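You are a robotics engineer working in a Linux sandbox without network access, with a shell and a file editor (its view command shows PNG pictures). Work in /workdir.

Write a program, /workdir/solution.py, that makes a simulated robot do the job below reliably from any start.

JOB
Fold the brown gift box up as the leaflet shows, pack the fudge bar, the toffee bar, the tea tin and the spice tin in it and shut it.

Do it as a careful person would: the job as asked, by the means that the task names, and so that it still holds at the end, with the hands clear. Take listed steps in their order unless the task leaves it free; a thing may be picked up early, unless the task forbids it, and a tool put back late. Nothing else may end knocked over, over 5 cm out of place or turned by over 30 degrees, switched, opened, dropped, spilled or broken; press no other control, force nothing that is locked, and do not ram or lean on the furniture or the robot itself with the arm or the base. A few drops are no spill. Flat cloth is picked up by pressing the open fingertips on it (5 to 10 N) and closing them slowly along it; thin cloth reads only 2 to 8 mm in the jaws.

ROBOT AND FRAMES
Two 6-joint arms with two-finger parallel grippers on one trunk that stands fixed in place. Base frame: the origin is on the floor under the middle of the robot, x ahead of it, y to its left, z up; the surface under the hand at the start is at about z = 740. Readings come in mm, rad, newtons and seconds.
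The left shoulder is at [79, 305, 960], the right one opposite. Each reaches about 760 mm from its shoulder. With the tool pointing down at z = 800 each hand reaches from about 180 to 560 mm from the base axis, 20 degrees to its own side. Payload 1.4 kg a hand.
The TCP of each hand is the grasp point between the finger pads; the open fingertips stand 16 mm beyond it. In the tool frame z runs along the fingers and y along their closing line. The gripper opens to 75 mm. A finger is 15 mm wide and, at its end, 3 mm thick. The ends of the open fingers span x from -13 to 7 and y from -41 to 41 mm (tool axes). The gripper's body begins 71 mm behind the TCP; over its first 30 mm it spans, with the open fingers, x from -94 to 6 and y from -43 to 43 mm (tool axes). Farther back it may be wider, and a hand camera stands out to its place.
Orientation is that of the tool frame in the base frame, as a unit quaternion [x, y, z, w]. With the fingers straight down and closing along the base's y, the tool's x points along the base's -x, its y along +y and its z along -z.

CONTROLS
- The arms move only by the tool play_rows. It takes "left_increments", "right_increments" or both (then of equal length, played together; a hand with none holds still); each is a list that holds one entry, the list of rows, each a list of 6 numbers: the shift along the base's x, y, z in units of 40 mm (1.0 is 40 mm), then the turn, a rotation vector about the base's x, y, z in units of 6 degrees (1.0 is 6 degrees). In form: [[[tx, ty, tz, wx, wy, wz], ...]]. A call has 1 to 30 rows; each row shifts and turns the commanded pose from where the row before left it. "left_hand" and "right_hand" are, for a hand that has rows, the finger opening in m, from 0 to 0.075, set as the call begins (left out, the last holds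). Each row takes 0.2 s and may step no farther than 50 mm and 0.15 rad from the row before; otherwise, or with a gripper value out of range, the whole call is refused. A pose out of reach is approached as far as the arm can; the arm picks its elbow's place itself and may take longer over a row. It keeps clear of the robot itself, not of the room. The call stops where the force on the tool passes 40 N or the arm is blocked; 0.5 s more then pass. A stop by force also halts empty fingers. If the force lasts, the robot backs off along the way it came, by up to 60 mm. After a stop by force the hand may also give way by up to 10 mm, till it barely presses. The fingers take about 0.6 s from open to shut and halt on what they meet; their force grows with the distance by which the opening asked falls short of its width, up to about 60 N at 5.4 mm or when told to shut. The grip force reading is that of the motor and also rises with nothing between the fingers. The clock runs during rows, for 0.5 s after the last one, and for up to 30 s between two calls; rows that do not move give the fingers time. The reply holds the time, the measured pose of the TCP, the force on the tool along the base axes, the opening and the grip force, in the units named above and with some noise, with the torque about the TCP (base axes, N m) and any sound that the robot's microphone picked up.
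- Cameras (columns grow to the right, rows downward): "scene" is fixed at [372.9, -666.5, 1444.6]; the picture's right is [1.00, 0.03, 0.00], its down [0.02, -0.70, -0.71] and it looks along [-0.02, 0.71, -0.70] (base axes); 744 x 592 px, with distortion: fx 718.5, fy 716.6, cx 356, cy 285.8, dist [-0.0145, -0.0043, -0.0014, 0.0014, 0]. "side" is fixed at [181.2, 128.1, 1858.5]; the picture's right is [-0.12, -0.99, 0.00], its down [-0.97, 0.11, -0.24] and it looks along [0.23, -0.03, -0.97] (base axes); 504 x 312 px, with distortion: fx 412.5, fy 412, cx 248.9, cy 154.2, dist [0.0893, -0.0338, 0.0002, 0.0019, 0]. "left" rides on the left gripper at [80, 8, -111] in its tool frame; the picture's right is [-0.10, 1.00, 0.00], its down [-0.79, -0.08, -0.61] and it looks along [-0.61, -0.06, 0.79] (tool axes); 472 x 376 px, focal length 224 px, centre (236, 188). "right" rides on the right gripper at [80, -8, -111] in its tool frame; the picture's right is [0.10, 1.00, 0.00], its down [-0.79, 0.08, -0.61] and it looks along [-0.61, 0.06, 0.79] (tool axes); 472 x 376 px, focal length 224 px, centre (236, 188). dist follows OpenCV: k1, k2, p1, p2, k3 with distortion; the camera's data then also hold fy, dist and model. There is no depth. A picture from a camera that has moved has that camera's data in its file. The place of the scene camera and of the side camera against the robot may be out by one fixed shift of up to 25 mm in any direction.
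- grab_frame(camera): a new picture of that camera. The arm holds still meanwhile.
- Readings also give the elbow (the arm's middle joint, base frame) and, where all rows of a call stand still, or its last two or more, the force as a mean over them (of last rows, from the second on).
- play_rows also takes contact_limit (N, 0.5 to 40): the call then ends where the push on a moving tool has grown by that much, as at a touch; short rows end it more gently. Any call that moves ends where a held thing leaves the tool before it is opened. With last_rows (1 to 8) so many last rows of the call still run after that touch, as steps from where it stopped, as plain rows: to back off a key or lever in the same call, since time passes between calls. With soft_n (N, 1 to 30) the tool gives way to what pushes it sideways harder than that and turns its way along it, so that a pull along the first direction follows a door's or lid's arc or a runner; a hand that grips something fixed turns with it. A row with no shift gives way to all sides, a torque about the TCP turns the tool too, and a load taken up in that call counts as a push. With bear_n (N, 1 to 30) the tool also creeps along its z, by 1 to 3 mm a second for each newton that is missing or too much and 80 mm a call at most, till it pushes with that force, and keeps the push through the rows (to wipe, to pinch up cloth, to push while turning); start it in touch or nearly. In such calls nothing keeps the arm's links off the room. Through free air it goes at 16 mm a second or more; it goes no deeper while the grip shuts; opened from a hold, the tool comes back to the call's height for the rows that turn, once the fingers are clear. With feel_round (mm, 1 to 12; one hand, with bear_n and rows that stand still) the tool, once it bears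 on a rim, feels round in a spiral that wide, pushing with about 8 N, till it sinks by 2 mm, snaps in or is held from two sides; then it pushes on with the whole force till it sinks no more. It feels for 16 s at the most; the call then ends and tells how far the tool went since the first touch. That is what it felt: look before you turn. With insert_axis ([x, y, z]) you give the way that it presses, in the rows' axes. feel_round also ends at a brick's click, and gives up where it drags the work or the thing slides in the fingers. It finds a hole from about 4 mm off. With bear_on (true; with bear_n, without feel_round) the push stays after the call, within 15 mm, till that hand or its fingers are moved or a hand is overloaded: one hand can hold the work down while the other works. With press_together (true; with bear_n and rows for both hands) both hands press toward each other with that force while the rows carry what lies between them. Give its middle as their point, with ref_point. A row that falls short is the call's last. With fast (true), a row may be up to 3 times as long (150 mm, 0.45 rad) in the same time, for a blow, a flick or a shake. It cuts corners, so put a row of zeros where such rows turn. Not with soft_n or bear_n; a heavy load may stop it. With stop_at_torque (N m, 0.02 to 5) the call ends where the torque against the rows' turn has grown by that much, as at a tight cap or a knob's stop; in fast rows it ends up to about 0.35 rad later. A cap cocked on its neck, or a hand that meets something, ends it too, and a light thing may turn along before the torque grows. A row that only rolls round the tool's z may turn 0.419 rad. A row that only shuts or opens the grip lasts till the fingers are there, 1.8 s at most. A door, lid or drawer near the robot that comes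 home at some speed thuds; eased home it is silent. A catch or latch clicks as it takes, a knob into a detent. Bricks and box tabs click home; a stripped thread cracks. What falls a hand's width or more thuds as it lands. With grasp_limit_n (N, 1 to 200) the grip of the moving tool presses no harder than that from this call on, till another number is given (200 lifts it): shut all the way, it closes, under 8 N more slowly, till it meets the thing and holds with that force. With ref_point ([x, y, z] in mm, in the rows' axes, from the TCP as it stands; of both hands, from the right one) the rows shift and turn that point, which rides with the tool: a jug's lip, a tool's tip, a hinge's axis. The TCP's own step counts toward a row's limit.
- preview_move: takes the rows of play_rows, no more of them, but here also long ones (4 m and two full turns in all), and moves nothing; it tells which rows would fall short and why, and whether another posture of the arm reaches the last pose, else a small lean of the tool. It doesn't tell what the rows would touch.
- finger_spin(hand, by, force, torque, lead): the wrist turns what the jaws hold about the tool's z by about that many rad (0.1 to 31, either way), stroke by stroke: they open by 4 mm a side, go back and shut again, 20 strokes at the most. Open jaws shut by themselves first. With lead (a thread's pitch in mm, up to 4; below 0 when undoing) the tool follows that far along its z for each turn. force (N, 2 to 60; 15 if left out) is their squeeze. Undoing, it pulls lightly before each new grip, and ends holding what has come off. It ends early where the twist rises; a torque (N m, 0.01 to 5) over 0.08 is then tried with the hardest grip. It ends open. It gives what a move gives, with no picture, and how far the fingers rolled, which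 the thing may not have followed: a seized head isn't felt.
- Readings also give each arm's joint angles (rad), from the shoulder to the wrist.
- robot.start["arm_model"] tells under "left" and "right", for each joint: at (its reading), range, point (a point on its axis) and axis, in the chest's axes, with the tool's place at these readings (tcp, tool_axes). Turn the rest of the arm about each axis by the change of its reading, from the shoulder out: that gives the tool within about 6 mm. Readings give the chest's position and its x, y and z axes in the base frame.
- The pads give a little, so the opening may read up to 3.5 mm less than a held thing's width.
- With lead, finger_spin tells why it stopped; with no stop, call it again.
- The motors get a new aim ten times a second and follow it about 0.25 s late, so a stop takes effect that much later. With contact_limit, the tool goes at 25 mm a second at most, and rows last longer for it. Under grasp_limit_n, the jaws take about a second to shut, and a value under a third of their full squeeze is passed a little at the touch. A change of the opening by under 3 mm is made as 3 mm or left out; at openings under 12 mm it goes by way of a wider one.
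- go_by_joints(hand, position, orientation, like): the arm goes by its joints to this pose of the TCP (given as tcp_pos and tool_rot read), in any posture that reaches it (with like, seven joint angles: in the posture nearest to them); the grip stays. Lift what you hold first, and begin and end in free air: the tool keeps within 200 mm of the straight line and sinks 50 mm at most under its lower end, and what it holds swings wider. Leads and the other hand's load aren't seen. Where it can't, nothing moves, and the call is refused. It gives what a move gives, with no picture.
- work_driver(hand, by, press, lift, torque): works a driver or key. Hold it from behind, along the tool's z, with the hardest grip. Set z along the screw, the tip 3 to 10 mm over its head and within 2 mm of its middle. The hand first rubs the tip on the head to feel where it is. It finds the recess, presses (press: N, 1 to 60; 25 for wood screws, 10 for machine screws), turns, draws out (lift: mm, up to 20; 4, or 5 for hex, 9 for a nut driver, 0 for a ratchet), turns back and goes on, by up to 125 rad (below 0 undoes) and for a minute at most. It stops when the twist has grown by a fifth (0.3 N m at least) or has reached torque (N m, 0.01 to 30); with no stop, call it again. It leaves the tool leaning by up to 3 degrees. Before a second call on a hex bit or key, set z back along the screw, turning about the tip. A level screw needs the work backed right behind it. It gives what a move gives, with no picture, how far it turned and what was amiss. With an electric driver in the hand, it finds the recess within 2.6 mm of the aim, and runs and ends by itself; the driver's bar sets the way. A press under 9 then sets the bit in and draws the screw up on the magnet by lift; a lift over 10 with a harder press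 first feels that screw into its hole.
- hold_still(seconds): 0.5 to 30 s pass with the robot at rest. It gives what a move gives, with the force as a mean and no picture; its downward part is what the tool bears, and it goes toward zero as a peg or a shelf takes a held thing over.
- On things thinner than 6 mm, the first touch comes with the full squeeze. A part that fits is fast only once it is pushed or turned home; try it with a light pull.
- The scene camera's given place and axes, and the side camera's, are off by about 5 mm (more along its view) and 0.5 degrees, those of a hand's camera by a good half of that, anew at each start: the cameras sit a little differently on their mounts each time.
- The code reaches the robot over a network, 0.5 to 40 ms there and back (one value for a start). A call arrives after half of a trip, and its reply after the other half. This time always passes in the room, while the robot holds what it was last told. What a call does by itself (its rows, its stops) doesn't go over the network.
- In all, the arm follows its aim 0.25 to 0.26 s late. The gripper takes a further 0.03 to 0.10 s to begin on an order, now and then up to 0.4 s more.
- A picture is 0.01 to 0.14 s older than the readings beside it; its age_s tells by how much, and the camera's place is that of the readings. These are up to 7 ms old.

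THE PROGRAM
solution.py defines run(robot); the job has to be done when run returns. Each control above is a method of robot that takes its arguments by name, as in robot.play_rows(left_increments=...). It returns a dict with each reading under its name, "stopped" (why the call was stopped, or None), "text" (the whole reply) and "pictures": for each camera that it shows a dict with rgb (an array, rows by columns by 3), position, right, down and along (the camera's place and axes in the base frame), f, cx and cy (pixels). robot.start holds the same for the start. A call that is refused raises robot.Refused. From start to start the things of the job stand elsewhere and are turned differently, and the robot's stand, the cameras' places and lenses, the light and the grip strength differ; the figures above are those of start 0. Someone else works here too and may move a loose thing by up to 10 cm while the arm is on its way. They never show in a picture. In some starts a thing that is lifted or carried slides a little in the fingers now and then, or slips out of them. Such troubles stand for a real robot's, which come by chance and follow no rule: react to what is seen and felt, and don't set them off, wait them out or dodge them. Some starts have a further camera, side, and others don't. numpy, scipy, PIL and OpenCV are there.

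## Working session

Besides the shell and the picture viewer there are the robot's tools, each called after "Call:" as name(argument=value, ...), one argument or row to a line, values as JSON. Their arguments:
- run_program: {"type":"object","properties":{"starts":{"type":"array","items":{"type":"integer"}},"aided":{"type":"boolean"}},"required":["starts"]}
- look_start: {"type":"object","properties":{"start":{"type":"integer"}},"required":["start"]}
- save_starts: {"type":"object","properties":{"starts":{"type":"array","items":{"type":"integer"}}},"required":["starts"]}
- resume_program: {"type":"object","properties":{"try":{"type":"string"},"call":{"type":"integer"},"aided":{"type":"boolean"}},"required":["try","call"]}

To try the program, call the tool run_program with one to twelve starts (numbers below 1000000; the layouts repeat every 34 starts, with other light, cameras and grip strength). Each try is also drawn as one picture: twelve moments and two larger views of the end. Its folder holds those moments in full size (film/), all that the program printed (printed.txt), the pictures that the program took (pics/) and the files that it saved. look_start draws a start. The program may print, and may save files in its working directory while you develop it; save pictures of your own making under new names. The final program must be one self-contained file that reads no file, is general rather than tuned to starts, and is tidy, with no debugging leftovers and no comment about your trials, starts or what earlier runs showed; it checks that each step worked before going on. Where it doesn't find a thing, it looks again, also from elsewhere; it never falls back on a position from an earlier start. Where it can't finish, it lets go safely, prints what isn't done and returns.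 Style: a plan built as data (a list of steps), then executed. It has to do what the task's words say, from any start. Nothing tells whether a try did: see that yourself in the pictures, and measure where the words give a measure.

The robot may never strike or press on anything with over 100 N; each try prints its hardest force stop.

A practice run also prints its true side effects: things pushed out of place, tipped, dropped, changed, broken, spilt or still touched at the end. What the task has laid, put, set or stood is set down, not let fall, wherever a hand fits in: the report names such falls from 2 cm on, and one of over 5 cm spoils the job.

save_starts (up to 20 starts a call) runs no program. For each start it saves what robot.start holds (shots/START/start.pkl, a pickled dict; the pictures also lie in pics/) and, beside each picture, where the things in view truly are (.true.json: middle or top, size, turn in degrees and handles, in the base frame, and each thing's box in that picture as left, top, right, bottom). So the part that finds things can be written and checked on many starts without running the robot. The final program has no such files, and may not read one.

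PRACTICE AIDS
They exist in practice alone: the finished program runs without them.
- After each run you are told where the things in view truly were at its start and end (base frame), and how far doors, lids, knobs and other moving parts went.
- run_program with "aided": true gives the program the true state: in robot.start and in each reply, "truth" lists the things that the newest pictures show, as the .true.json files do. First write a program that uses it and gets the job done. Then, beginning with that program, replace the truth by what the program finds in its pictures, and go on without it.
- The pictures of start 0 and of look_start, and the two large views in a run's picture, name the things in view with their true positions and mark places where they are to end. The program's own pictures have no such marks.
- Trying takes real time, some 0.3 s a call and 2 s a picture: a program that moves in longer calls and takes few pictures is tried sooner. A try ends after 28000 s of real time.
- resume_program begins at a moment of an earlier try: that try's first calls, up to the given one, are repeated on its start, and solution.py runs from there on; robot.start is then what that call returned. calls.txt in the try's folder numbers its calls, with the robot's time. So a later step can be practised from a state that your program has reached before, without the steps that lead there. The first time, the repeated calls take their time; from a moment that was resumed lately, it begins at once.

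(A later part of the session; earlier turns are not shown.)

```bash
cd /workdir && sed -n 808,1232p solution.py
```

```text
FRONT = ('front wall', 'wall top', 'inner wall')
FRONT_STATES = [(90, 90, 90), (52, 50, 42), (20, 40, 30), (45, 15, 5), (22, 0, 0)]
LID_UP, LID_DOWN = [(30, 0), (46, 20), (48, 46), (70, 40)], [(88, 68), (88, 80), (88, 91)]
BLANK_MIDDLE, BLANK_RADIUS = 70, 170
NEAREST_STAND = 360
Pin = namedtuple('Pin', 'y tilt lean')


def ray(angle):
    return np.array([cos(angle), 0, sin(angle)])


def spring_back(angle):
    """The angle that a crease keeps after it has been folded so far."""
    return 0.585 * (angle - 12)


def width_of(panel):
    return (np.subtract(PANELS[panel].outline, PANELS[panel].crease) @ PANELS[panel].out).max()


def on_lid(back, lid, along):
    """A point on the outside of the lid, in the axes of the back crease."""
    return UP * CARD / 2 + 51 * ray(back) + along * ray(back + lid) + 4 * ray(back + lid - 90)


def bends(panel, *angles):
    return [{panel: angle} for angle in angles]


def lid_states(pairs):
    return [{'back wall': back, 'lid': lid} for back, lid in pairs]


class Folding:
    """The hand work on the card. The 'front' hand works at the front wall's end of the box, the 'lid' hand at the other."""

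    def site(self, origin, out, along):
        """Axes on the table at a place of the blank."""
        return self.box @ frame(np.array([[*out, 0], [*along, 0], UP]).T, (*origin, 0))

    def crease(self, panel, hand=None, at=0):
        """Axes on a crease: x outward over the panel, y along the crease toward the hand's camera."""
        (x, y), out = PANELS[panel].crease, PANELS[panel].out
        return self.site((x, at), out, (0, ENDS[hand])) if out[0] else self.site((at, y), out, (-1, 0))

    def stand(self, x, aside=100):
        """The pose in which the box lies across in front of the robot, with the middle of its floor at x."""
        return frame(np.diag([1, self.mirror, 1]), (x, -self.mirror * aside, TABLE))

    def rim(self):
        return place_each((self.box @ panel_poses(self.angles))[RIM_PANEL], RIM)

    def travel(self, arm, goal, grip=None):
        self.hands.travel(arm, goal, max(70, self.rim()[:, 2].max() - TABLE + 25), grip)

    def park(self, *arms):
        for arm in arms:
            goal = way(on_table(330, arm.side * 320, 90 - 70 * arm.side), (0, 0, 190), lean=20)
            shift, spin = gap(arm.goal.pose, goal.pose)
            if norm(shift) > 45 or norm(spin) > 0.3:
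                self.hands.travel(arm, goal, 190, grip=75)

    def approach(self, arm, goal, grip):
        """Goes to a goal that is given in terms of the box's place, until the box is seen to be still there."""
        for _ in range(3):
            aim = goal()
            self.travel(arm, arm.nearest(aim), grip)
            self.look(arm, pinned=self.other(arm).goal.wrench.any())
            if norm(gap(aim.pose, goal().pose)[0]) < 20:
                return
        raise Trouble('the box does not stay put')

    def pry(self, arm, crease, width, strokes, load):
        """Raises the edge of a flat panel: one fingertip pins the card, the other bites the edge and rolls up.

        Gives the narrowest opening that the jaws came to.
        """
        move, foot, openings = self.hands.move, width - 69, [75]

        def stance(roll, opening=75, press=0, brace=0, share=0.0):
            return way(crease, (foot, 0, CARD), roll, 0, opening / 2, (-brace, 0, -press), opening * share)

        def stroke(first, roll, bite):
            share = 0.12 if first else 0.02
            move(arm, stance(first, 75, load, 1, share), grip=75, swing=6)
            move(arm, [stance(first, 75, load, 2, share), stance(first, 69, load, bite / 2, share)], grip=0, grasp_limit_n=bite, rest=1)
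            for angle in range(8, roll + 1, 8):
                goal = stance(angle, arm.width - 2, load, bite / 2)
                if arm.width > 45 and arm.margin([goal]) > 3:
                    move(arm, goal, swing=2.7)
            openings.append(arm.width)
            move(arm, stance(np.degrees(np.arcsin(crease[:3, 0] @ arm.goal.pose[:3, 2])), 70, load, 2), grip=70)

        move(arm, way(crease, (width - 32, 0, 15)), step=15)
        move(arm, stance(-2.5), step=6)
        with suppress(Trouble):
            for first, (roll, bite) in zip((-2.5, 0), strokes):
                stroke(first, roll, bite)
        move(arm, stance(0), swing=6, grip=75)
        return min(openings)

    def pinch(self, panel, hand, at, lean=0):
        """Shuts the jaws on a raised panel, which stands it up between them; gives the hand's way for each angle of the fold.

        On a shallow panel the fingers point a little inward, so that its edge does not slip off the outer one.
        """
        arm, move, shallow = self.arm(hand), self.hands.move, self.angles[panel] < 35
        edge = width_of(panel) * cos(self.angles[panel])
        middle, end = (edge - 26, 8) if shallow else (0.6 * edge, 0)

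        def astride(tilt, height=0, share=1.0):
            low = 4 + 7 * sin(lean) - 30 * sin(share * tilt)
            return way(self.crease(panel, hand, at), (end + share * (middle - end), 0, low + height), share * tilt, lean)

        tilt = next((t for t in range(-10 if shallow else 0, 0, 2) if arm.margin([astride(t, 20), astride(t)]) > 6), 0)
        self.approach(arm, lambda: astride(0, 60), 75)
        move(arm, [astride(tilt, 20), astride(tilt, 5)])
        move(arm, astride(tilt))
        move(arm, [astride(tilt, 0, share) for share in (1, 1, 0.8, 0.4, 0)], grip=0, rest=2)
        crease = self.crease(panel, hand, at)
        for _ in range(2):
            if arm.width > 3.5:
                move(arm, way(crease, (end, 0, arm.tip(crease)[2]), lean=lean, force=(0, 0, -2)))
        require(0.8 < arm.width < 5, f'the {panel} is not between the fingers')
        move(arm, way(crease, (0, 0, arm.tip(crease)[2]), lean=lean, force=(0, 0, -4)))
        reach, self.angles[panel] = arm.tip(crease)[2], max(self.angles[panel], spring_back(90))
        return lambda by, press=4: way(self.crease(panel, hand, at), reach * ray(by) + UP * 2 * (press == 0), by - 90, lean,
                                       force=(0, 0, -press))

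    def choose_hold(self, panel, holds):
        """The first hand and place along a panel's crease that are well within reach; draws the box nearer if there are none."""
        def margin(hold):
            arm, crease = self.arm(hold[0]), self.crease(panel, *hold)
            goals = [way(crease, (25, 0, 20)), way(crease, (0, 0, 4))]
            if self.angles[panel] < 15:
                goals += [way(crease, (-18, 0, CARD), roll, 0, 37 - roll / 3, (-roll / 5, 0, -22)) for roll in (-3, 24)]
            return min(arm.margin(goals), (80 + arm.side * crease[1, 3]) / 4, 7)

        for _ in range(4):
            if max(map(margin, holds)) > 3:
                return max(holds, key=margin)
            self.draw_near()
        raise Trouble(f'the {panel} is out of reach')

    def draw_near(self):
        """Slides and turns the box some way toward where it is worked on, with fingertips that press on its floor or lid."""
        options = []
        for arm, y, lean in product(self.hands.arms, (-35, 25, 170, 235), (10, 30, 50)):
            spot = place(self.box, (0, y, 0))
            site, shift = on_table(*spot[:2], heading(spot - arm.base) + 90), place(self.stand(400), (0, y, 0)) - spot
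            toward, length = unit(shift) @ site[:3, :3], np.clip(norm(shift), 20, 110)
            stages = ((0, 25, 0, 0), (0, 5, 0, 0), (0, 5, 0, 7), (10, 5, 4.5, 7), (length, 5, 4.5, 7), (length, 5, 0, 0), (length, 30, 0, 0))
            path = [way(site, toward * far + UP * height, lean=lean, force=toward * pull - UP * press) for far, height, pull, press in stages]
            if arm.margin(path, 0) > 4:
                options.append((norm(shift) - lean - norm(spot - arm.base) / 4, arm, path, y, unit(shift) * (length - 15)))
        require(options, 'the box is out of reach')
        _, arm, path, y, shift = max(options, key=lambda option: option[0])
        self.park(self.other(arm))
        self.travel(arm, path[0], 0)
        self.hands.move(arm, path[1:], step=8)
        lever, spot = self.box[:3, 1] * (y - BLANK_MIDDLE), frame(origin=(0, y, 0))
        swing = np.degrees(np.cross(lever, shift)[2] / (lever @ lever + BLANK_RADIUS ** 2))
        self.box = nudged(self.box @ spot, (*shift[:2], swing)) @ inverse(spot)
        self.travel(arm, arm.nearest(Way(frame(origin=UP * 80) @ path[-1].pose)))
        self.look(arm)

    def drag(self, arm, hold, goal):
        start, path = self.box, []
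        for share in np.linspace(0, 1, 5):
            self.box = between(start, goal, share)
            path.append(hold())
        self.hands.move(arm, path, step=15, swing=4)

    def grip_tray(self, at):
        """Takes the locked tray by the top of its near side, above the sweets; gives the hand's way for each tilt of the tray."""
        arm = self.arm('front')

        def held(angle, press=3, height=34):
            crease = self.crease('back wall')
            grip = way(self.crease('near side', 'front', at), (0, 0, height), lean=lean, force=(0, 0, -press))
            return Way(crease @ frame(turn((0, 1, 0), angle)) @ inverse(crease) @ grip.pose, grip.wrench)

        for lean in 50, 35, 20, 5:
            if arm.margin([held(0), held(0, 0, 70)], 40) > 3:
                break
        self.park(self.other(arm))
        self.approach(arm, lambda: held(0, 0, 75), 40)
        self.hands.move(arm, held(0, 0))
        self.hands.move(arm, grip=0, rest=3)
        require(0.8 < arm.width < 5, 'the near side is not between the fingers')
        return held

    def shift_box(self, x, aside=100):
        """Slides the box back to where it is worked on, if it has left that place."""
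        shift, spin = gap(self.box, self.stand(x, aside))
        if abs(shift[0]) < 14 and abs(shift[1]) < 25 and np.degrees(norm(spin)) < 5:
            return
        if self.angles['inner wall'] == 90:
            hand, at, held = 'front', -20, self.grip_tray(-20)
            self.drag(self.arm(hand), lambda: held(0, 0), self.stand(x, aside))
        else:
            hand, at = self.choose_hold('near side', SIDE_HOLDS[1:])
            self.park(self.other(self.arm(hand)))
            bent = self.pinch('near side', hand, at)
            self.drag(self.arm(hand), lambda: bent(90, 0), self.stand(x, aside))
        self.hands.move(self.arm(hand), grip=40, rest=2)
        self.inspect(hand, at)

    def gauge(self, panel, hand, at, steep):
        """Measures how far a panel stands up: from above if it may be steep, from further in if it is shallow."""
        arm = self.arm(hand)
        self.park(self.other(arm))
        self.travel(arm, arm.nearest(way(self.crease(panel, hand, at), (-35 if steep else -135, 0, 85))), 75)
        self.look(arm, [bends(panel, 15, 45, 65) if steep else bends(panel, 4, 20)])
        if steep and self.angles[panel] < 38:
            self.gauge(panel, hand, at, False)

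    def fold_panel(self, panel, holds, angle, folded_at, left_at):
        """Pries a panel up, folds it so far over that it stays up, and slides the box to where it is needed next."""
        if self.doubts:
            self.gauge(panel, *self.choose_hold(panel, holds), True)
        self.doubts = [bends(panel, 4, 20, 45, 65)]
        for attempt in range(6):
            if self.angles['near side'] > 35 and self.box[0, 3] < NEAREST_STAND:
                self.shift_box(378)
            hand, at = self.choose_hold(panel, holds)
            arm, width = self.arm(hand), width_of(panel)
            self.park(self.other(arm))
            if self.angles[panel] > 17 - attempt:
                break
            self.approach(arm, lambda: way(self.crease(panel, hand, at), (width - 32, 0, 60)), 75)
            strokes = [(16, 12), (32, 10)] if self.angles[panel] < 7 else [(40, 10)]
            narrowest = self.pry(arm, self.crease(panel, hand, at), width, strokes, 25 if attempt else 22)
            self.gauge(panel, hand, at, narrowest < 44)
        bent = self.pinch(panel, hand, at)
        self.drag(arm, lambda: bent(90, 0), self.stand(folded_at))
        angle = next((by for by in range(angle, 90, -3) if arm.margin([bent(90), bent(by)], 0) > 3), 90)
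        self.hands.move(arm, [bent(by) for by in np.linspace(90, angle, 6)], swing=6, rest=1)
        path, self.angles[panel] = [bent(by) for by in np.linspace(angle, 90, 4)], spring_back(angle)
        self.box = self.stand(left_at)
        self.hands.move(arm, [*path, bent(90, 0)], swing=7, step=15)
        self.hands.move(arm, grip=40, rest=2)
        self.gauge(panel, hand, at, True)
        require(self.angles[panel] > min(spring_back(angle) - 18, 45), f'the {panel} does not stay up')

    def pin(self, hand, y, tilt, lean):
        """Lets the other hand pin the card to the table, with shut fingers that lean away from this hand."""
        arm, end = self.other(self.arm(hand)), ENDS[hand]
        self.travel(self.arm(hand), way(self.site((0, y + 170 * end), (1, 0), (0, end)), (0, 0, 90), lean=25))
        site = self.site((0, y), (0, end), (-1, 0))
        self.travel(arm, way(site, (0, 0, 25), tilt, lean), 0)
        self.hands.move(arm, [way(site, (0, 0, 5), tilt, lean, force=(0, 0, -press)) for press in (0, 16)], step=8)

    def press_over(self, panel, hand, at, angle, push, lean):
        """Presses a raised panel over with the fingertips, harder and harder, until it has reached an angle."""
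        arm, width, rest = self.arm(hand), width_of(panel), self.angles[panel]
        radius, corner = width - 12, np.array([3, 0, CARD / 2 + 7 * sin(lean)])
        self.approach(arm, lambda: way(self.crease(panel, hand, at), (width * cos(rest) + 18, 0, 75), lean=lean), 0)
        crease = self.crease(panel, hand, at)

        def against(by, force=0.0):
            return way(crease, radius * ray(by) + CARD / 2 * ray(by - 90) + corner, lean=lean, force=ray(by + 88) * force)

        def reached():
            return heading((arm.tip(crease) - corner)[::2]) % 360 + 2

        self.hands.move(arm, way(crease, (width * cos(rest) + 18, 0, radius * sin(rest)), lean=lean))
        self.hands.move(arm, [against(by, np.clip((by - rest) / 90, 0, 0.55) * push) for by in (min(rest, 80), 85, 100, 115, 130)]
                        + [against(138, push)], step=10)
        for force in push * np.arange(4, 9) / 3:
            before = reached()
            self.hands.move(arm, against(min(angle, before + 6), force), rest=1)
            if before > angle - 4:
                break
        self.angles[panel] = spring_back(min(angle, reached()))
        self.hands.move(arm, [against(by) for by in (135, 110, 80)], step=15)

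    def sweep_ear(self, ear, hand):
        """Sweeps an ear round its crease, well past square. It is pushed low and far out, so that the side stays put."""
        arm, side, end = self.arm(hand), PANELS[PANELS[ear].parent].out[0], ENDS[hand]
        rest, wall = min(0, self.angles[ear]), self.angles[PANELS[ear].parent]
        more = 1.2 * (ear == 'far back ear') + 1.2 * (self.angles[ear] > 45)

        def hinge():
            return self.site((side * 85, end * 75.8), (-side, 0), (0, end))

        def sweep(angle, tilt, push=0.0):
            radius, inward, height = (np.interp(angle, (0, 40, 90, 140), v) for v in ((45, 46, 43, 40), (0, 2, 0, -3), (18, 20, 23, 23)))
            point = (radius * sin(angle) + inward - 5 * cos(angle), radius * cos(angle) + np.interp(angle, (0, 30), (3, 7)), height)
            return way(hinge(), point, np.interp(angle, (50, 130), (tilt, 0)), 36, force=(push * cos(angle), -push * sin(angle), 0))

        def outside(tilt, height=18):
            return way(hinge(), (58 * sin(rest) - 40 * cos(wall) - 18, 58 * cos(rest) - 9, height), tilt * (side < 0), 36)

        tilt = next((t for t in range(20, 0, -4) if arm.margin([outside(t), sweep(0, t)], 0) > 4), 0)
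        self.approach(arm, lambda: outside(tilt, 72), 0)
        self.hands.move(arm, arm.nearest(outside(tilt)), step=15)
        self.hands.move(arm, [sweep(166 * share, tilt, 0.5 + 1.4 * share + more * share ** 3) for share in np.linspace(0, 1, 8)],
                        step=18, rest=1)
        self.hands.move(arm, [sweep(angle, 0) for angle in range(135, 59, -25)], step=20)
        self.angles[ear] = spring_back(162)

    def square_up(self, panels, hand, pin, at, stroke, *details):
        """Works on some panels, while the other hand pins the card, until they are seen to stay about square."""
        edges = [PANELS[panel].parent for panel in panels if panel.endswith('ear')] + list(panels)
        self.inspect(hand, at, edges=edges)
        for least in 82, 82, 80:
            slack = [panel for panel in panels if self.angles[panel] < least]
            if slack:
                self.shift_box(390)
                self.pin(hand, *pin)
                for panel in slack:
                    stroke(self, panel, hand, *details)
                self.inspect(hand, at, edges=edges)
        require(min(self.angles[panel] for panel in panels) > 65, 'a panel does not stay folded')

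    def straighten(self, side):
        """Pinches a side, which the work on its ears has pushed outward, upright again."""
        arm = self.arm('front')
        self.shift_box(390)
        self.park(self.other(arm))
        self.hands.move(arm, self.pinch(side, 'front', -25)(94), rest=1)
        self.hands.move(arm, grip=40, rest=2)
        self.inspect('front', -75, edges=[side])
        require(self.angles[side] > 72, f'the {side} does not stay up')

    def start_front(self):
        """Tips the box onto its front wall, which the table then bends up far enough for a finger to get under it."""
        arm = self.arm('front')
        self.shift_box(390)
        self.park(self.other(arm))
        held, crease = self.pinch('near side', 'front', -25, -5)(88, 3), self.crease('front wall')
        path = [Way(crease @ frame(turn((0, 1, 0), angle)) @ inverse(crease) @ held.pose, held.wrench) for angle in range(0, 61, 15)]
        self.hands.move(arm, path, swing=7.5, rest=1)
        self.hands.move(arm, path[-2::-1], swing=7.5)
        self.hands.move(arm, grip=40, rest=2)
        self.angles['front wall'] = 20
        self.inspect('front', -170, [bends('front wall', 5, 25)])
        require(self.angles['front wall'] > 11, 'the front wall does not stay up')

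    def roll_front(self):
        """Scoops the front wall up and rolls the inner wall over the ears, with the other finger behind the front wall."""
        arm, move, crease = self.arm('front'), self.hands.move, self.crease('front wall')
        wall, bend = self.angles['front wall'], np.clip(self.angles['wall top'] + self.angles['inner wall'], 0, 125)

        def scoop(angle):
            return way(crease, 88 * ray(angle), np.interp(angle, (40, 80), (-45, -30)), force=ray(angle + 90) * min(2, angle / 25))

        def over(wall, bend, push, clear=CARD / 2):
            point = 52.4 * ray(wall) + 6.7 * ray(wall + min(bend, 100)) + 35 * ray(wall + bend) + clear * ray(wall + bend - 90)
            return way(crease, point, np.interp(bend, (100, 150), (-30, 0)), shift=25, force=ray(wall + bend + 90) * push)

        if wall + bend < 62:
            self.travel(arm, way(crease, (125, 0, 60), -45), 0)
            move(arm, way(crease, (112, 0, 14), -45))
            move(arm, [scoop(angle) for angle in range(10, 71, 20)] + [way(crease, (28, 0, 68), -30)], step=14)
            move(arm, grip=50, rest=1)
        else:
            self.travel(arm, over(wall, bend, 0, 20), 50)
            move(arm, [over(angle, bend, 1.5) for angle in np.linspace(wall, 85, 4)], step=8)
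        move(arm, over(90, bend, 2.5))
        move(arm, [over(90, by, 4.5 + by / 100) for by in np.linspace(bend, 150, 7)[1:]], step=6, swing=4)

    def seat_tabs(self):
        """Squeezes the inner wall against the front wall, low down, and slides its tabs down into their slots."""
        arm, holder, move, crease = self.arm('front'), self.arm('lid'), self.hands.move, self.crease('front wall')
        pinning = holder.goal
        for tilt, widest in (-4, 11), (-8, 12), (0, 14), (-8, 14):
            if not holder.goal.wrench.any():
                move(holder, pinning)
            move(arm, [way(crease, (-9, 0, 18)), way(crease, (-9, 0, 10))], grip=28, step=6)
            move(arm, way(crease, (-5, 0, 17), tilt), grip=0, step=3, rest=2)
            if 5 < arm.width < widest:
                with suppress(Trouble):
                    move(arm, grip=0, grasp_limit_n=11, rest=3)
                    move(arm, way(crease, (-4, 0, 15), 4, force=(6, 0, 0)), swing=2, rest=1)
                    move(arm, way(crease, (-4, 0, 10), 4, force=(6, 0, -22)), step=0.5, rest=2)
                    move(arm, way(crease, (-4, 0, 8), 2))
            if self.has_clicked():
                break
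        move(arm, way(crease, (-6, 0, 8)), grip=24 if self.has_clicked() else 75)
        move(arm, [way(crease, (-6, 0, 70)), way(crease, (25, 0, 100))], step=15)

    def has_clicked(self):
        return 'click' in self.hands.heard

    def looks_rolled_in(self, y):
        self.inspect('front', y, self.doubts)
        return self.angles['front wall'] > 78 and sum(self.angles[panel] for panel in FRONT) > 235

    def press_front(self):
        """Presses on the top of the front wall and gives its height."""
        arm, top = self.arm('front'), self.site((0, -73), (1, 0), (0, -1))
        self.hands.move(arm, way(top, (0, 0, 68)))
        self.hands.move(arm, [way(top, (0, 0, 54), force=(0, 0, -press)) for press in (0, 24)], step=5, rest=2)
        height = arm.tip(top)[2]
        self.hands.move(arm, [way(top, (0, 0, 54)), way(top, (0, 0, 80))])
        return height

    def lock_front(self):
        if self.doubts and not self.has_clicked() and self.looks_rolled_in(-180) and self.looks_rolled_in(-110):
            self.press_front()
            self.inspect('front', -180, self.doubts)
        if not self.has_clicked():
            self.doubts = [[dict(zip(FRONT, state)) for state in FRONT_STATES]]
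            self.shift_box(390)
            self.pin('front', 5, 30, 15)
            self.roll_front()
            self.seat_tabs()
            require(self.has_clicked(), 'the tabs have not clicked home')
        self.doubts = []
        self.angles.update(dict.fromkeys([*FRONT, 'near side', 'far side', 'near front ear', 'far front ear'], 90))
        self.inspect('front', -110)
        require(abs(self.press_front() - 53) < 9, 'the front wall is not pressed home')

    def gauge_lid(self, guesses):
        """Measures the back wall and the open lid from in front, where the hand does not hide them."""
        arm = self.arm('front')
        self.hands.travel(arm, arm.nearest(way(self.crease('back wall'), (-195, 0, 110), 45)))
        self.look(arm, guesses)
        self.inspect('front', -40)

    def raise_back(self):
        """Tips the tray onto its back wall, which the table thus folds up, and sets it down where both hands reach it.
```

```bash
cd /workdir && sed -n 1290,1332p solution.py; sed -n 1518,1572p solution.py; sed -n 738,782p solution.py; sed -n 275,346p solution.py
```

```text
        def behind(lid, press):
            return way(crease, on_lid(90, lid, 52), -36, shift=35, force=(0, 0, -press))

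        move(arm, [fork(lid, -35, rise=35), fork(lid, 15, rise=35)], grip=37)
        move(arm, [fork(lid, 15), fork(65, 15, 0, 1), fork(66, 32, 5, 1.5)], step=6, rest=1)
        move(arm, fork(79, 30, 4, 3), step=6, rest=1)
        move(brace, behind(82, 6))
        move(arm, [fork(79, 22), fork(79, 5, rise=35)], step=10)
        move(brace, behind(90, 14), rest=1)
        move(arm, way(crease, (-135, 0, 85), 30), grip=0)
        move(arm, [way(crease, (-132, 0, 56), 30, force=(0, 0, -press)) for press in (2, 18)], step=8, rest=2)
        move(arm, [way(crease, (-132, 0, height), 30) for height in (56, 120)])
        move(brace, [behind(90, 0), Way(frame(origin=UP * 70) @ behind(90, 0).pose)])
        self.angles['lid'] = 90

    def is_shut(self):
        """Measures the lid, which is down if it hides the sweets. Its green print could pass for the tea tin."""
        arm = self.overlook('front', -40)
        picture = self.picture(arm)
        shown = [self.holds(found.site) for name in SWEETS if name != 'tea tin' for found in sight_sweet(picture, SWEETS[name])]
        if self.angles['flap'] == 90 and not any(shown):
            self.look(arm, [lid_states(LID_DOWN)])
            return self.angles['back wall'] + self.angles['lid'] > 170
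        self.gauge_lid([lid_states(LID_UP if self.angles['lid'] else LID_UP[:1])])
        return False

    def shut_lid(self):
        if not self.is_shut():
            self.shift_box(385, 30)
            self.swing_lid()
            self.tuck_flap()
            require(self.is_shut(), 'the lid does not stay shut')


# ---------------------------------------------------------------- packing

Grip = namedtuple('Grip', 'arm spin lean')
SLOTS = {(False, 'front'): (-34, -25), (True, 'front'): (37, -30), (False, 'lid'): (37, 33), (True, 'lid'): (-34, 38)}
FLAP_LINE = -68
FREE_SPOT = np.array([430, 400])




# ---------------------------------------------------------------- the job

class Job(Looking, Folding, Packing):
    def __init__(self, robot):
        self.robot, self.hands = robot, Hands(robot)
        self.box, self.mirror, self.angles, self.sweets = None, 1, dict(FLAT), {}
        self.scene, self.put_back, self.doubts, self.dice = None, None, [], np.random.default_rng(0)

    def arm(self, hand):
        return self.hands.arms[int(ENDS[hand] * self.mirror < 0)]

    def other(self, arm):
        return self.hands.arms[arm.side > 0]

    def let_go(self):
        """Sets down what is held, eases off and draws both hands away."""
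        if self.put_back and self.put_back[0].width > 15:
            with suppress(Trouble):
                self.hands.travel(*self.put_back)
        self.put_back = None
        for arm in self.arm('front'), self.arm('lid'):
            with suppress(Trouble):
                here = arm.pose
                self.hands.move(arm, Way(here), grip=75 if arm.width > 0.8 else None, rest=2)
                self.hands.move(arm, arm.nearest(Way(here @ frame(origin=(0, 0, -60)))), step=12)
        for arm in self.arm('front'), self.arm('lid'):
            with suppress(Trouble):
                self.park(arm)

    def take_stock(self):
        """Finds everything anew after a mishap."""
        if self.scene is not None:
            self.spot_sweets(self.picture(), [name for name in self.sweets if not self.is_packed(name)])
            with suppress(Trouble):
                self.inspect('front', -60, self.doubts)

    def execute(self, step):
        self.doubts = []
        for attempt in range(ATTEMPTS):
            try:
                if attempt:
                    self.take_stock()
                step.action(self, *step.details)
                return True
            except (Trouble, self.robot.Refused, ValueError, IndexError, cv2.error) as trouble:
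                print(f'{step.title}: {trouble}')
                self.let_go()
        return False


Step = namedtuple('Step', 'title action details', defaults=[()])
ATTEMPTS = 6
PLAN = [
        require(misfit < 1.5 and again.seen > 0.7 * first.seen - 10, 'the views of the blank do not agree')
        self.scene = first.camera if is_sound(first) else before.given

    def look(self, arm, guesses=(), edges=(), pinned=False):
        """Updates the box's place from an arm's camera and the scene camera.

        Each guess is a list of ways in which some panels may be bent; the one that fits best is taken and refined.
        The panels named as edges are measured by their cut edges. A pinned box that the hands hide is taken to have stayed put.
        """
        pictures, angles = [self.picture(arm), self.picture()], dict(self.angles)
        swaying = [panel for panel, least in SWAYING.items() if least < abs(angles[panel]) != 90]

        def best_fit(boxes):
            by_scene = match_box(pictures[1:], self.box, angles, swaying).box
            fits = [match_box(pictures, box, angles, swaying, reaches=(6, 4, 4)) for box in (self.box, by_scene)]
            fits += [match_box(pictures, box, angles, swaying) for box in boxes]
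            return max(fits, key=lambda fit: merit(fit) - min(35, 0.3 * norm(gap(self.box, fit.box)[0]) ** 2))

        match = best_fit([self.box])
        if match.seen < 2 * match.missed + 20:
            places = [search_box(picture, self.box, angles, range(-40, 41, 5), radius) for picture in pictures for radius in (50, 140)]
            match = best_fit([self.box, *places])
        for panel in edges:
            angles[panel] = sight_cut_edge(pictures[0], match.box, angles, panel) + 0.01
        for bends in guesses:
            best = max((match_box(pictures, match.box, {**angles, **bend}, sorted({*bend, *swaying}), (3, 1), (14, 9, 6, 4), 4)
                        for bend in bends), key=merit)
            angles.update({panel: best.angles[panel] for panel in bends[0]})
        if guesses or edges:
            match = best_fit([self.box, match.box])
        require(pinned or is_sound(match), 'the box does not look as it should')
        self.box, self.angles = match.box if is_sound(match) else self.box, angles

    def overlook(self, hand, y):
        """Brings a hand over the box's middle line, from where raised panels stand out against the table."""
        arm = self.arm(hand)
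        self.park(self.other(arm))
        self.hands.travel(arm, arm.nearest(way(self.site((0, y), (1, 0), (0, ENDS[hand])), (0, 0, 110))), 100, grip=0)
        return arm

    def inspect(self, hand, y, guesses=(), edges=()):
        self.look(self.overlook(hand, y), guesses, edges)

    def spot_sweets(self, picture, names):
        """Notes where a picture shows some sweets; gives the others. A poor fit counts only near a sweet's last known place."""
class Hands:
    """Plays paths on the robot."""

    def __init__(self, robot):
        self.robot, self.reply, self.heard = robot, robot.start, ''
        self.arms = [Arm(name, robot.start) for name in ('left', 'right')]

    def take(self, reply):
        self.reply = reply
        self.heard += reply['text'].partition('heard:')[2].partition('\n')[0]
        for arm in self.arms:
            arm.take(reply)

    def move(self, arm, goals=(), grip=None, step=20, swing=5, rest=0, **options):
        """Goes through the goals in straight lines, by at most step mm and swing degrees a row."""
        before, rows = (arm.goal, arm.command, arm.aim, arm.sense), []
        try:
            for goal in [goals] if isinstance(goals, Way) else goals:
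                last = arm.goal
                shift, spin = gap(last.pose, goal.pose)
                change = goal.wrench - last.wrench
                count = int(np.ceil(max(norm(shift) / step, np.degrees(norm(spin)) / swing, norm(change[:3]) / 9, 0.1) - 0.02))
                for share in np.arange(1, count + 1) / count:
                    row = arm.advance(Way(between(last.pose, goal.pose, share), last.wrench + change * share))
                    parts = int(max(norm(row[:3]) / 1.22, norm(row[3:]) / 1.4)) + 1
                    rows += [(row / parts).tolist()] * parts
        except Trouble:
            arm.goal, arm.command, arm.aim, arm.sense = before
            raise
        rows += [[0.0] * 6] * max(rest, not rows)
        if grip is not None:
            options = {arm.name + '_hand': min(grip, 75) / 1000, 'grasp_limit_n': 200, **options}
        for first in range(0, len(rows), 30):
            self.take(self.robot.play_rows(**{arm.name + '_increments': [rows[first:first + 30]]}, **options))
            if self.reply['stopped'] or 'out of reach' in self.reply['text']:
                for each in self.arms:
                    self.recover(each)
                raise Trouble(f'the {arm.name} hand was held up')

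    def recover(self, arm):
        """Makes the robot's commanded pose known again after a move that fell short."""
        here = arm.read
        try:
            self.take(self.robot.go_by_joints(hand=arm.name, position=here[:3, 3].tolist(),
                                              orientation=Rotation.from_matrix(here[:3, :3]).as_quat().tolist()))
        except self.robot.Refused:
            pass
        arm.restart()
        arm.command = here

    def travel(self, arm, goal, height=100, grip=None):
        """Rises to a height over the table, swings over by the joints and comes down to a goal in free air."""
        ends = arm.aloft(arm.goal.pose, height, arm.aim), arm.aloft(goal.pose, height, None)
        if arm.goal.wrench.any():
            self.move(arm, Way(arm.goal.pose))
        count = int(abs(ends[1] - ends[0]).max() / 0.35) + 2
        path = [Way(arm.true_pose(joints)) if arm.room(joints) > 1 else arm.nearest(Way(arm.true_pose(joints)))
                for joints in np.linspace(*ends, count)]
        if grip is not None and abs(grip - arm.width) > 4 and arm.goal.pose[2, 3] < TABLE + 80:
            self.move(arm, path.pop(0), step=38, swing=7.5)
        self.move(arm, [*path, goal], grip=grip, step=38, swing=7.5)
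        if arm.width < 1 or arm.width > 72:
            arm.trim()


# ---------------------------------------------------------------- the box and the sweets

Panel = namedtuple('Panel', 'parent crease out outline')
Sweet = namedtuple('Sweet', 'size round hues saturation')


def both_ways(*half):
```

```bash
cd /workdir && cat tools/dev.py; echo ----; cat tools/stub.py; echo ---; cat tools/bench.py; echo ---; cat tools/q.sh tools/s.sh tools/t.sh tools/dryall.sh tools/sub.py; ls runs | tail -22
```

```text
"""development harness round core.py: trace.txt (all calls), sum.txt (steps, looks), log.pkl (looks), ck_N.pkl (before step N)"""
import sys,os,pickle,traceback;sys.path[:0]=['/workdir/tools','/workdir']
import numpy as np,core
from core import *
DRY=sys.argv[0].endswith('dry.py')
if DRY:core.require=lambda c,m,r=core.require:r(c or 'pressed home' in m,m)
ab=lambda n:{'floor':'-','front wall':'FW','back wall':'BW','wall top':'wt','inner wall':'iw','lid':'lid','flap':'flap'}.get(n) or ''.join(w[0] for w in n.split())
fi=lambda v:','.join('%d'%round(x) for x in v)
def caller():
    f=sys._getframe();o=[]
    while f:
        if f.f_code.co_filename.endswith(('core.py','solution.py')) and f.f_code.co_name not in('move','run','execute','travel'):o.append(f.f_code.co_name[:8]+(':%d'%f.f_lineno if not o else ''))
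        f=f.f_back
    return '<'.join(o[:1+(o[0][:4] in('appr','park','insp'))]) if o else ''
class Spy:
    def __init__(s,robot):
        s.r=robot;s.start=dict(robot.start);s.Refused=robot.Refused;s.truth={};s.log=[];s.errs=[];s.n=0;s.note(robot.start);s.last=robot.start;s.job=None;s.prev={}
        s.tr=open('trace.txt','w',buffering=1);s.su=open('sum.txt','w',buffering=1)
        s0=pickle.load(open('/workdir/shots/0/start.pkl','rb'));s.start={**s0,**s.start,'pictures':{**s0['pictures'],**(s.start.get('pictures') or {})}}
    def say(s,*a):print(*a,file=s.tr);print(*a,file=s.su)
    def note(s,r):
        for t in r.get('truth',[]): s.truth[t['name'].replace('brown gift box ','')]=t
    def angles(s):
        m=s.job.mirror
        return {**FLAT,**{n.replace('lid ','').replace('right','far' if m>0 else 'near').replace('left','near' if m>0 else 'far'):t['now'] for n,t in s.truth.items() if 'now' in t}}
    def box(s):
        b=s.truth['brown gift box'];return s.job.G@on_table(*b['centre'][:2],b['yaw'])@np.diag([s.job.mirror,1,1,1])
    def state(s):
        if 'brown gift box' not in s.truth:return ''
        b=s.truth['brown gift box'];B=s.box();D={'B':(*map(int,B[:2,3]),int(heading(B[:,0])),b['tilt'])}
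        D.update({ab(n):round(a) for n,a in s.angles().items()})
        D.update({n[:3]:(*map(int,place(s.job.G,s.truth[n]['centre'])),s.truth[n]['tilt']) for n in SWEETS if n in s.truth})
        ch={k:v for k,v in D.items() if np.abs(np.subtract(v,s.prev.get(k,0))).max()>2.5};s.prev.update(ch)
        return ' '.join(f'{k}:{v}'.replace(' ','') for k,v in ch.items())
    def play_rows(s,**k):
        r=s.r.play_rows(**k);s.n+=1;s.note(r);s.last=r;h='left' if 'left_increments' in k else 'right'
        a=[x for x in s.job.hands.arms if x.name==h][0];a.take(r);e=place(a.pose,TIP)-place(a.goal.pose,TIP)
        s.errs.append((h,a.aim,a.joints,a.sense,a.bias,a.goal.wrench,caller()))
        extra=[l[:150] for l in r['text'].split('\n') if not l.startswith(('left_','right_','chest','time_s','stops so')) and 'joints allow' not in l and l.strip()!='heard: click, click']
        line=f"{s.n} {caller()} {h[0]} e{fi(e)} F{fi(r[h+'_contact_force'])} w{r[h+'_width']:.0f}"+' CLICK'*('click' in r['text']),s.state(),*extra
        s.say(*line) if extra else print(*line,file=s.tr)
        return r
    def grab_frame(s,camera):
        r=s.r.grab_frame(camera=camera);s.n+=1;s.note(r);s.data=r['pictures'][camera];return r
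    def go_by_joints(s,**k):s.n+=1;s.last=s.r.go_by_joints(**k);return s.last
    def hold_still(s,**k):s.n+=1;s.last=s.r.hold_still(**k);s.note(s.last);return s.last
class Dev(Job):
    crutch=False
    def __init__(s,robot):
        spy=Spy(robot);spy.job=s;s.G=np.eye(4);super().__init__(spy)
    def picture(s,arm=None):
        p=super().picture(arm);R=s.robot
        R.log.append(dict(n=R.n,who=caller(),data=R.data,pose=p.pose,play=p.play,arm=arm and arm.name,joints=arm and arm.joints,read=arm and arm.read,box=s.box,angles=dict(s.angles),truth=dict(R.truth),G=s.G));return p
    def look(s,arm,guesses=(),edges=(),pinned=False):
        R=s.robot
        if DRY:
            s.angles.update({k:-35 for k in edges if s.angles[k]==0})
            for g in guesses:
                s.angles.update(min(g,key=lambda b:sum(abs(s.angles[k]-v-(35 if 'ear' in k and s.angles[k]==0 else 0)+(15 if g[0].get(k)==4 else 0)) for k,v in b.items())))
            return
        old=s.box
        try:super().look(arm,guesses,edges,pinned)
        finally:
            names=list(dict.fromkeys(k for g in guesses for k in g[0]))+list(edges);e=R.log[-1];e.update(guesses=guesses,edges=edges)
            if 'brown gift box' in R.truth:
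                A=R.angles();d,w=gap(R.box(),s.box);e.update(tbox=R.box(),tangles=A);bad=norm(d)>7 or abs(w[2])>.04 or any(abs(s.angles[k]-A[k])>7 for k in names)
                line=f'   look {R.n} {caller()} err {fi([*d[:2],np.degrees(w[2])])}',*[f'{ab(k)} {s.angles[k]:.0f}/{A[k]:.0f}' for k in names]
                R.say(*line,'VISION') if bad else print(*line,file=R.tr)
                if s.crutch and bad:
                    s.angles.update({k:A[k] for k in names})
                    if norm(d)>6 or abs(w[2])>.05:s.box=R.box()
            else:print(f'   look {R.n} {caller()} moved {fi(gap(old,s.box)[0][:2])}',*[f'{ab(k)} {s.angles[k]:.0f}' for k in names],file=R.tr)
    def seat_tabs(s):
        if DRY:s.hands.heard='click'
        super().seat_tabs()
    def foremost(s):
        o=super().foremost();R=s.robot
        if 'brown gift box' in R.truth:R.say('   room %.1f'%o[0],o[1],*[n[:3]+' '+fi(place(inverse(s.box),s.sweets[n][:3,3])[:2])+'/'+fi(place(inverse(R.box())@s.G,R.truth[n]['centre'])[:2]) for n in SWEETS])
        return o
    def choose_grip(s,name,site):
        g=super().choose_grip(name,site);print('   grip',name,fi(site[:2,3]),*((g.arm.name,*g[1:]) if g else '-'),file=s.robot.tr);return g
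    def spot_sweets(s,picture,names,*a):
        if DRY:return list(names) if s.angles['flap']==90 else []
        left=super().spot_sweets(picture,names,*a);R=s.robot;R.log[-1]['sweets']=list(names)
        print('   spot',R.n,*[n[:3]+(' -' if n in left else ' '+fi((s.sweets[n][:3,3]-(place(s.G,R.truth[n]['centre']) if n in R.truth else 0))[:2])) for n in names],file=R.tr);return left
def go(robot,resume=None,until=99,crutch=False,exact=True):
    j=Dev(robot);R=j.robot;first=0;core.print=lambda *a:R.say('!!',R.n,*a)
    if resume:
        first=resume[1];d,j.hands.arms,R.n,R.truth=pickle.load(open('/workdir/runs/%s/ck_%d.pkl'%resume,'rb'));j.__dict__.update(d)
        if DRY:
            for a in j.hands.arms:robot.set(a.name,a.command,a.aim)
    j.crutch=crutch
    try:
        for i,step in list(enumerate(PLAN))[first:until]:
            if DRY and i==0:
                j.mirror=np.sign(cos(R.truth['brown gift box']['yaw']));j.box=R.box();j.scene=np.eye(4);j.sweets={n:on_table(*R.truth[n]['centre'][:2],R.truth[n]['yaw']+90) for n in SWEETS};continue
            if not DRY and i>first:
                if not exact:j.hands.take(R.hold_still(seconds=.5))
                pickle.dump(({k:v for k,v in j.__dict__.items() if k not in('robot','hands')},j.hands.arms,R.n,R.truth),open(f'ck_{i}.pkl','wb'))
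            n=R.n;A0=R.angles();ok=j.execute(step)
            if i==0 and ok and R.truth:j.G=j.box@inverse(R.box());R.say('gauge',fi([*(j.box[:2,3]-R.truth['brown gift box']['centre'][:2]),heading(j.G[:,0])]),'mirror',j.mirror,*[fi(np.degrees(a.offsets)) for a in j.hands.arms])
            A=R.angles();R.say(f"== {i} {step.title.replace('the ','')} {n}-{R.n} t{R.last['time_s']:.0f}",*[f'{ab(k)}:{A[k]:.0f}' for k in A if abs(A[k]-A0[k])>3])
            if not ok:break
        else:
            if until>=len(PLAN):j.let_go();R.say('DONE',*[f'{ab(k)}:{a:.0f}' for k,a in R.angles().items() if abs(a-90)>3 and k!='floor'])
    except Exception:R.say(traceback.format_exc()[-700:])
    finally:
        if not DRY:pickle.dump(dict(log=R.log,errs=R.errs),open('log.pkl','wb'))
----
import sys; sys.path.insert(0,'/workdir/tools')
import dev
def run(robot):dev.go(robot,resume=('054_start114',16),until=17)
---
"""resume in the middle of an unaided try with the calibration of another run of that start"""
import pickle,dev
from core import *
def load(robot,run,step):
    j=dev.Dev(robot);R=j.robot;truth=dict(R.truth);dev.core.print=lambda *a:R.say('!!',R.n,*a)
    d,j.hands.arms,_,R.truth=pickle.load(open('/workdir/runs/%s/ck_%d.pkl'%(run,step),'rb'));j.__dict__.update(d)
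    for c in('scene','left','right'):R.grab_frame(c)
    j.hands.take(R.hold_still(seconds=.5));j.box=R.box();return j
def pretend(arm,*goals):
    """set the model's command as if the arm had been sent through the goals"""
    arm.restart()
    for g in goals:arm.advance(g)
---
W=${W:-75} sh tools/s.sh $1 | sed 's/|\[[0-9]*@[0-9]*\( [a-zA-Z]*:[0-9]*\)*//g;s/gauge [-0-9,]* mirror [^|]*//' | tr '\n' ' ' | sed 's/## [0-9]*_start/\n/g' | cut -c1-${L:-700}
#!/bin/sh
# s.sh [RUN]: compact summaries of a run
r=${1:-$(ls /workdir/runs | tail -1 | cut -c1-3)}
for d in /workdir/runs/${r}_*; do echo; echo "## ${d##*/}"; sed -E 's/^== ([0-9]+) [a-z ]+ ([0-9]+)-[0-9]+ t[0-9]+/[\1@\2/; s/ err / /; s/stopped in row.*the force on the tool passed/FORCE/; s/stopped in row.*the held thing left/LEFT/; s/^(\[(5|6|8|9|11|12|15)@[0-9]+).*/\1/; s/^ +look/look/; s/ VISION//; s/:[0-9]+<[a-z_]+//; s/out of reach, approached as far as the arm can://' $d/sum.txt | cut -c1-${W:-130} | tr '\n' '|'; done; echo
#!/bin/sh
# t.sh START FROM TO [RUN]: trace by call number
d=$(ls -d /workdir/runs/${4:-*}_start$1 | tail -1); awk -v a=$2 -v b=$3 '{if($1+0>0)n=$1+0; else if($2+0>0&&$1!="==")n=$2+0; if(n>=a&&n<=b)print}' $d/trace.txt | cut -c1-${W:-135}
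#!/bin/sh
cd /workdir; for s in "$@"; do echo $s; done | xargs -P2 -n1 python tools/dry.py | sed 's/DONE[^|]*/ok /' | cut -c1-330
def sub(f,a,b):
    f='/workdir/'+f;s=open(f).read();assert s.count(a)==1,(f,a[:60],s.count(a));open(f,'w').write(s.replace(a,b))
def redef(f,name,new):
    """replaces a whole def"""
    import re
    f='/workdir/'+f;s=open(f).read();m=re.search(r'^( *)def %s\(.*\n(?:(?:\1 +.*)?\n)*'%name,s,re.M);body=m.group(0);tail=body[len(body.rstrip('\n')):]
    open(f,'w').write(s[:m.start()]+(new.strip('\n')+tail if new else '')+s[m.end():])
076_start244
076_start245
076_start246
076_start264
077_start241
077_start242
077_start246
077_start264
078_start246
079_start246
080_start247
080_start248
080_start249
080_start250
080_start251
080_start252
080_start253
080_start254
080_start255
080_start256
080_start257
080_start258
```

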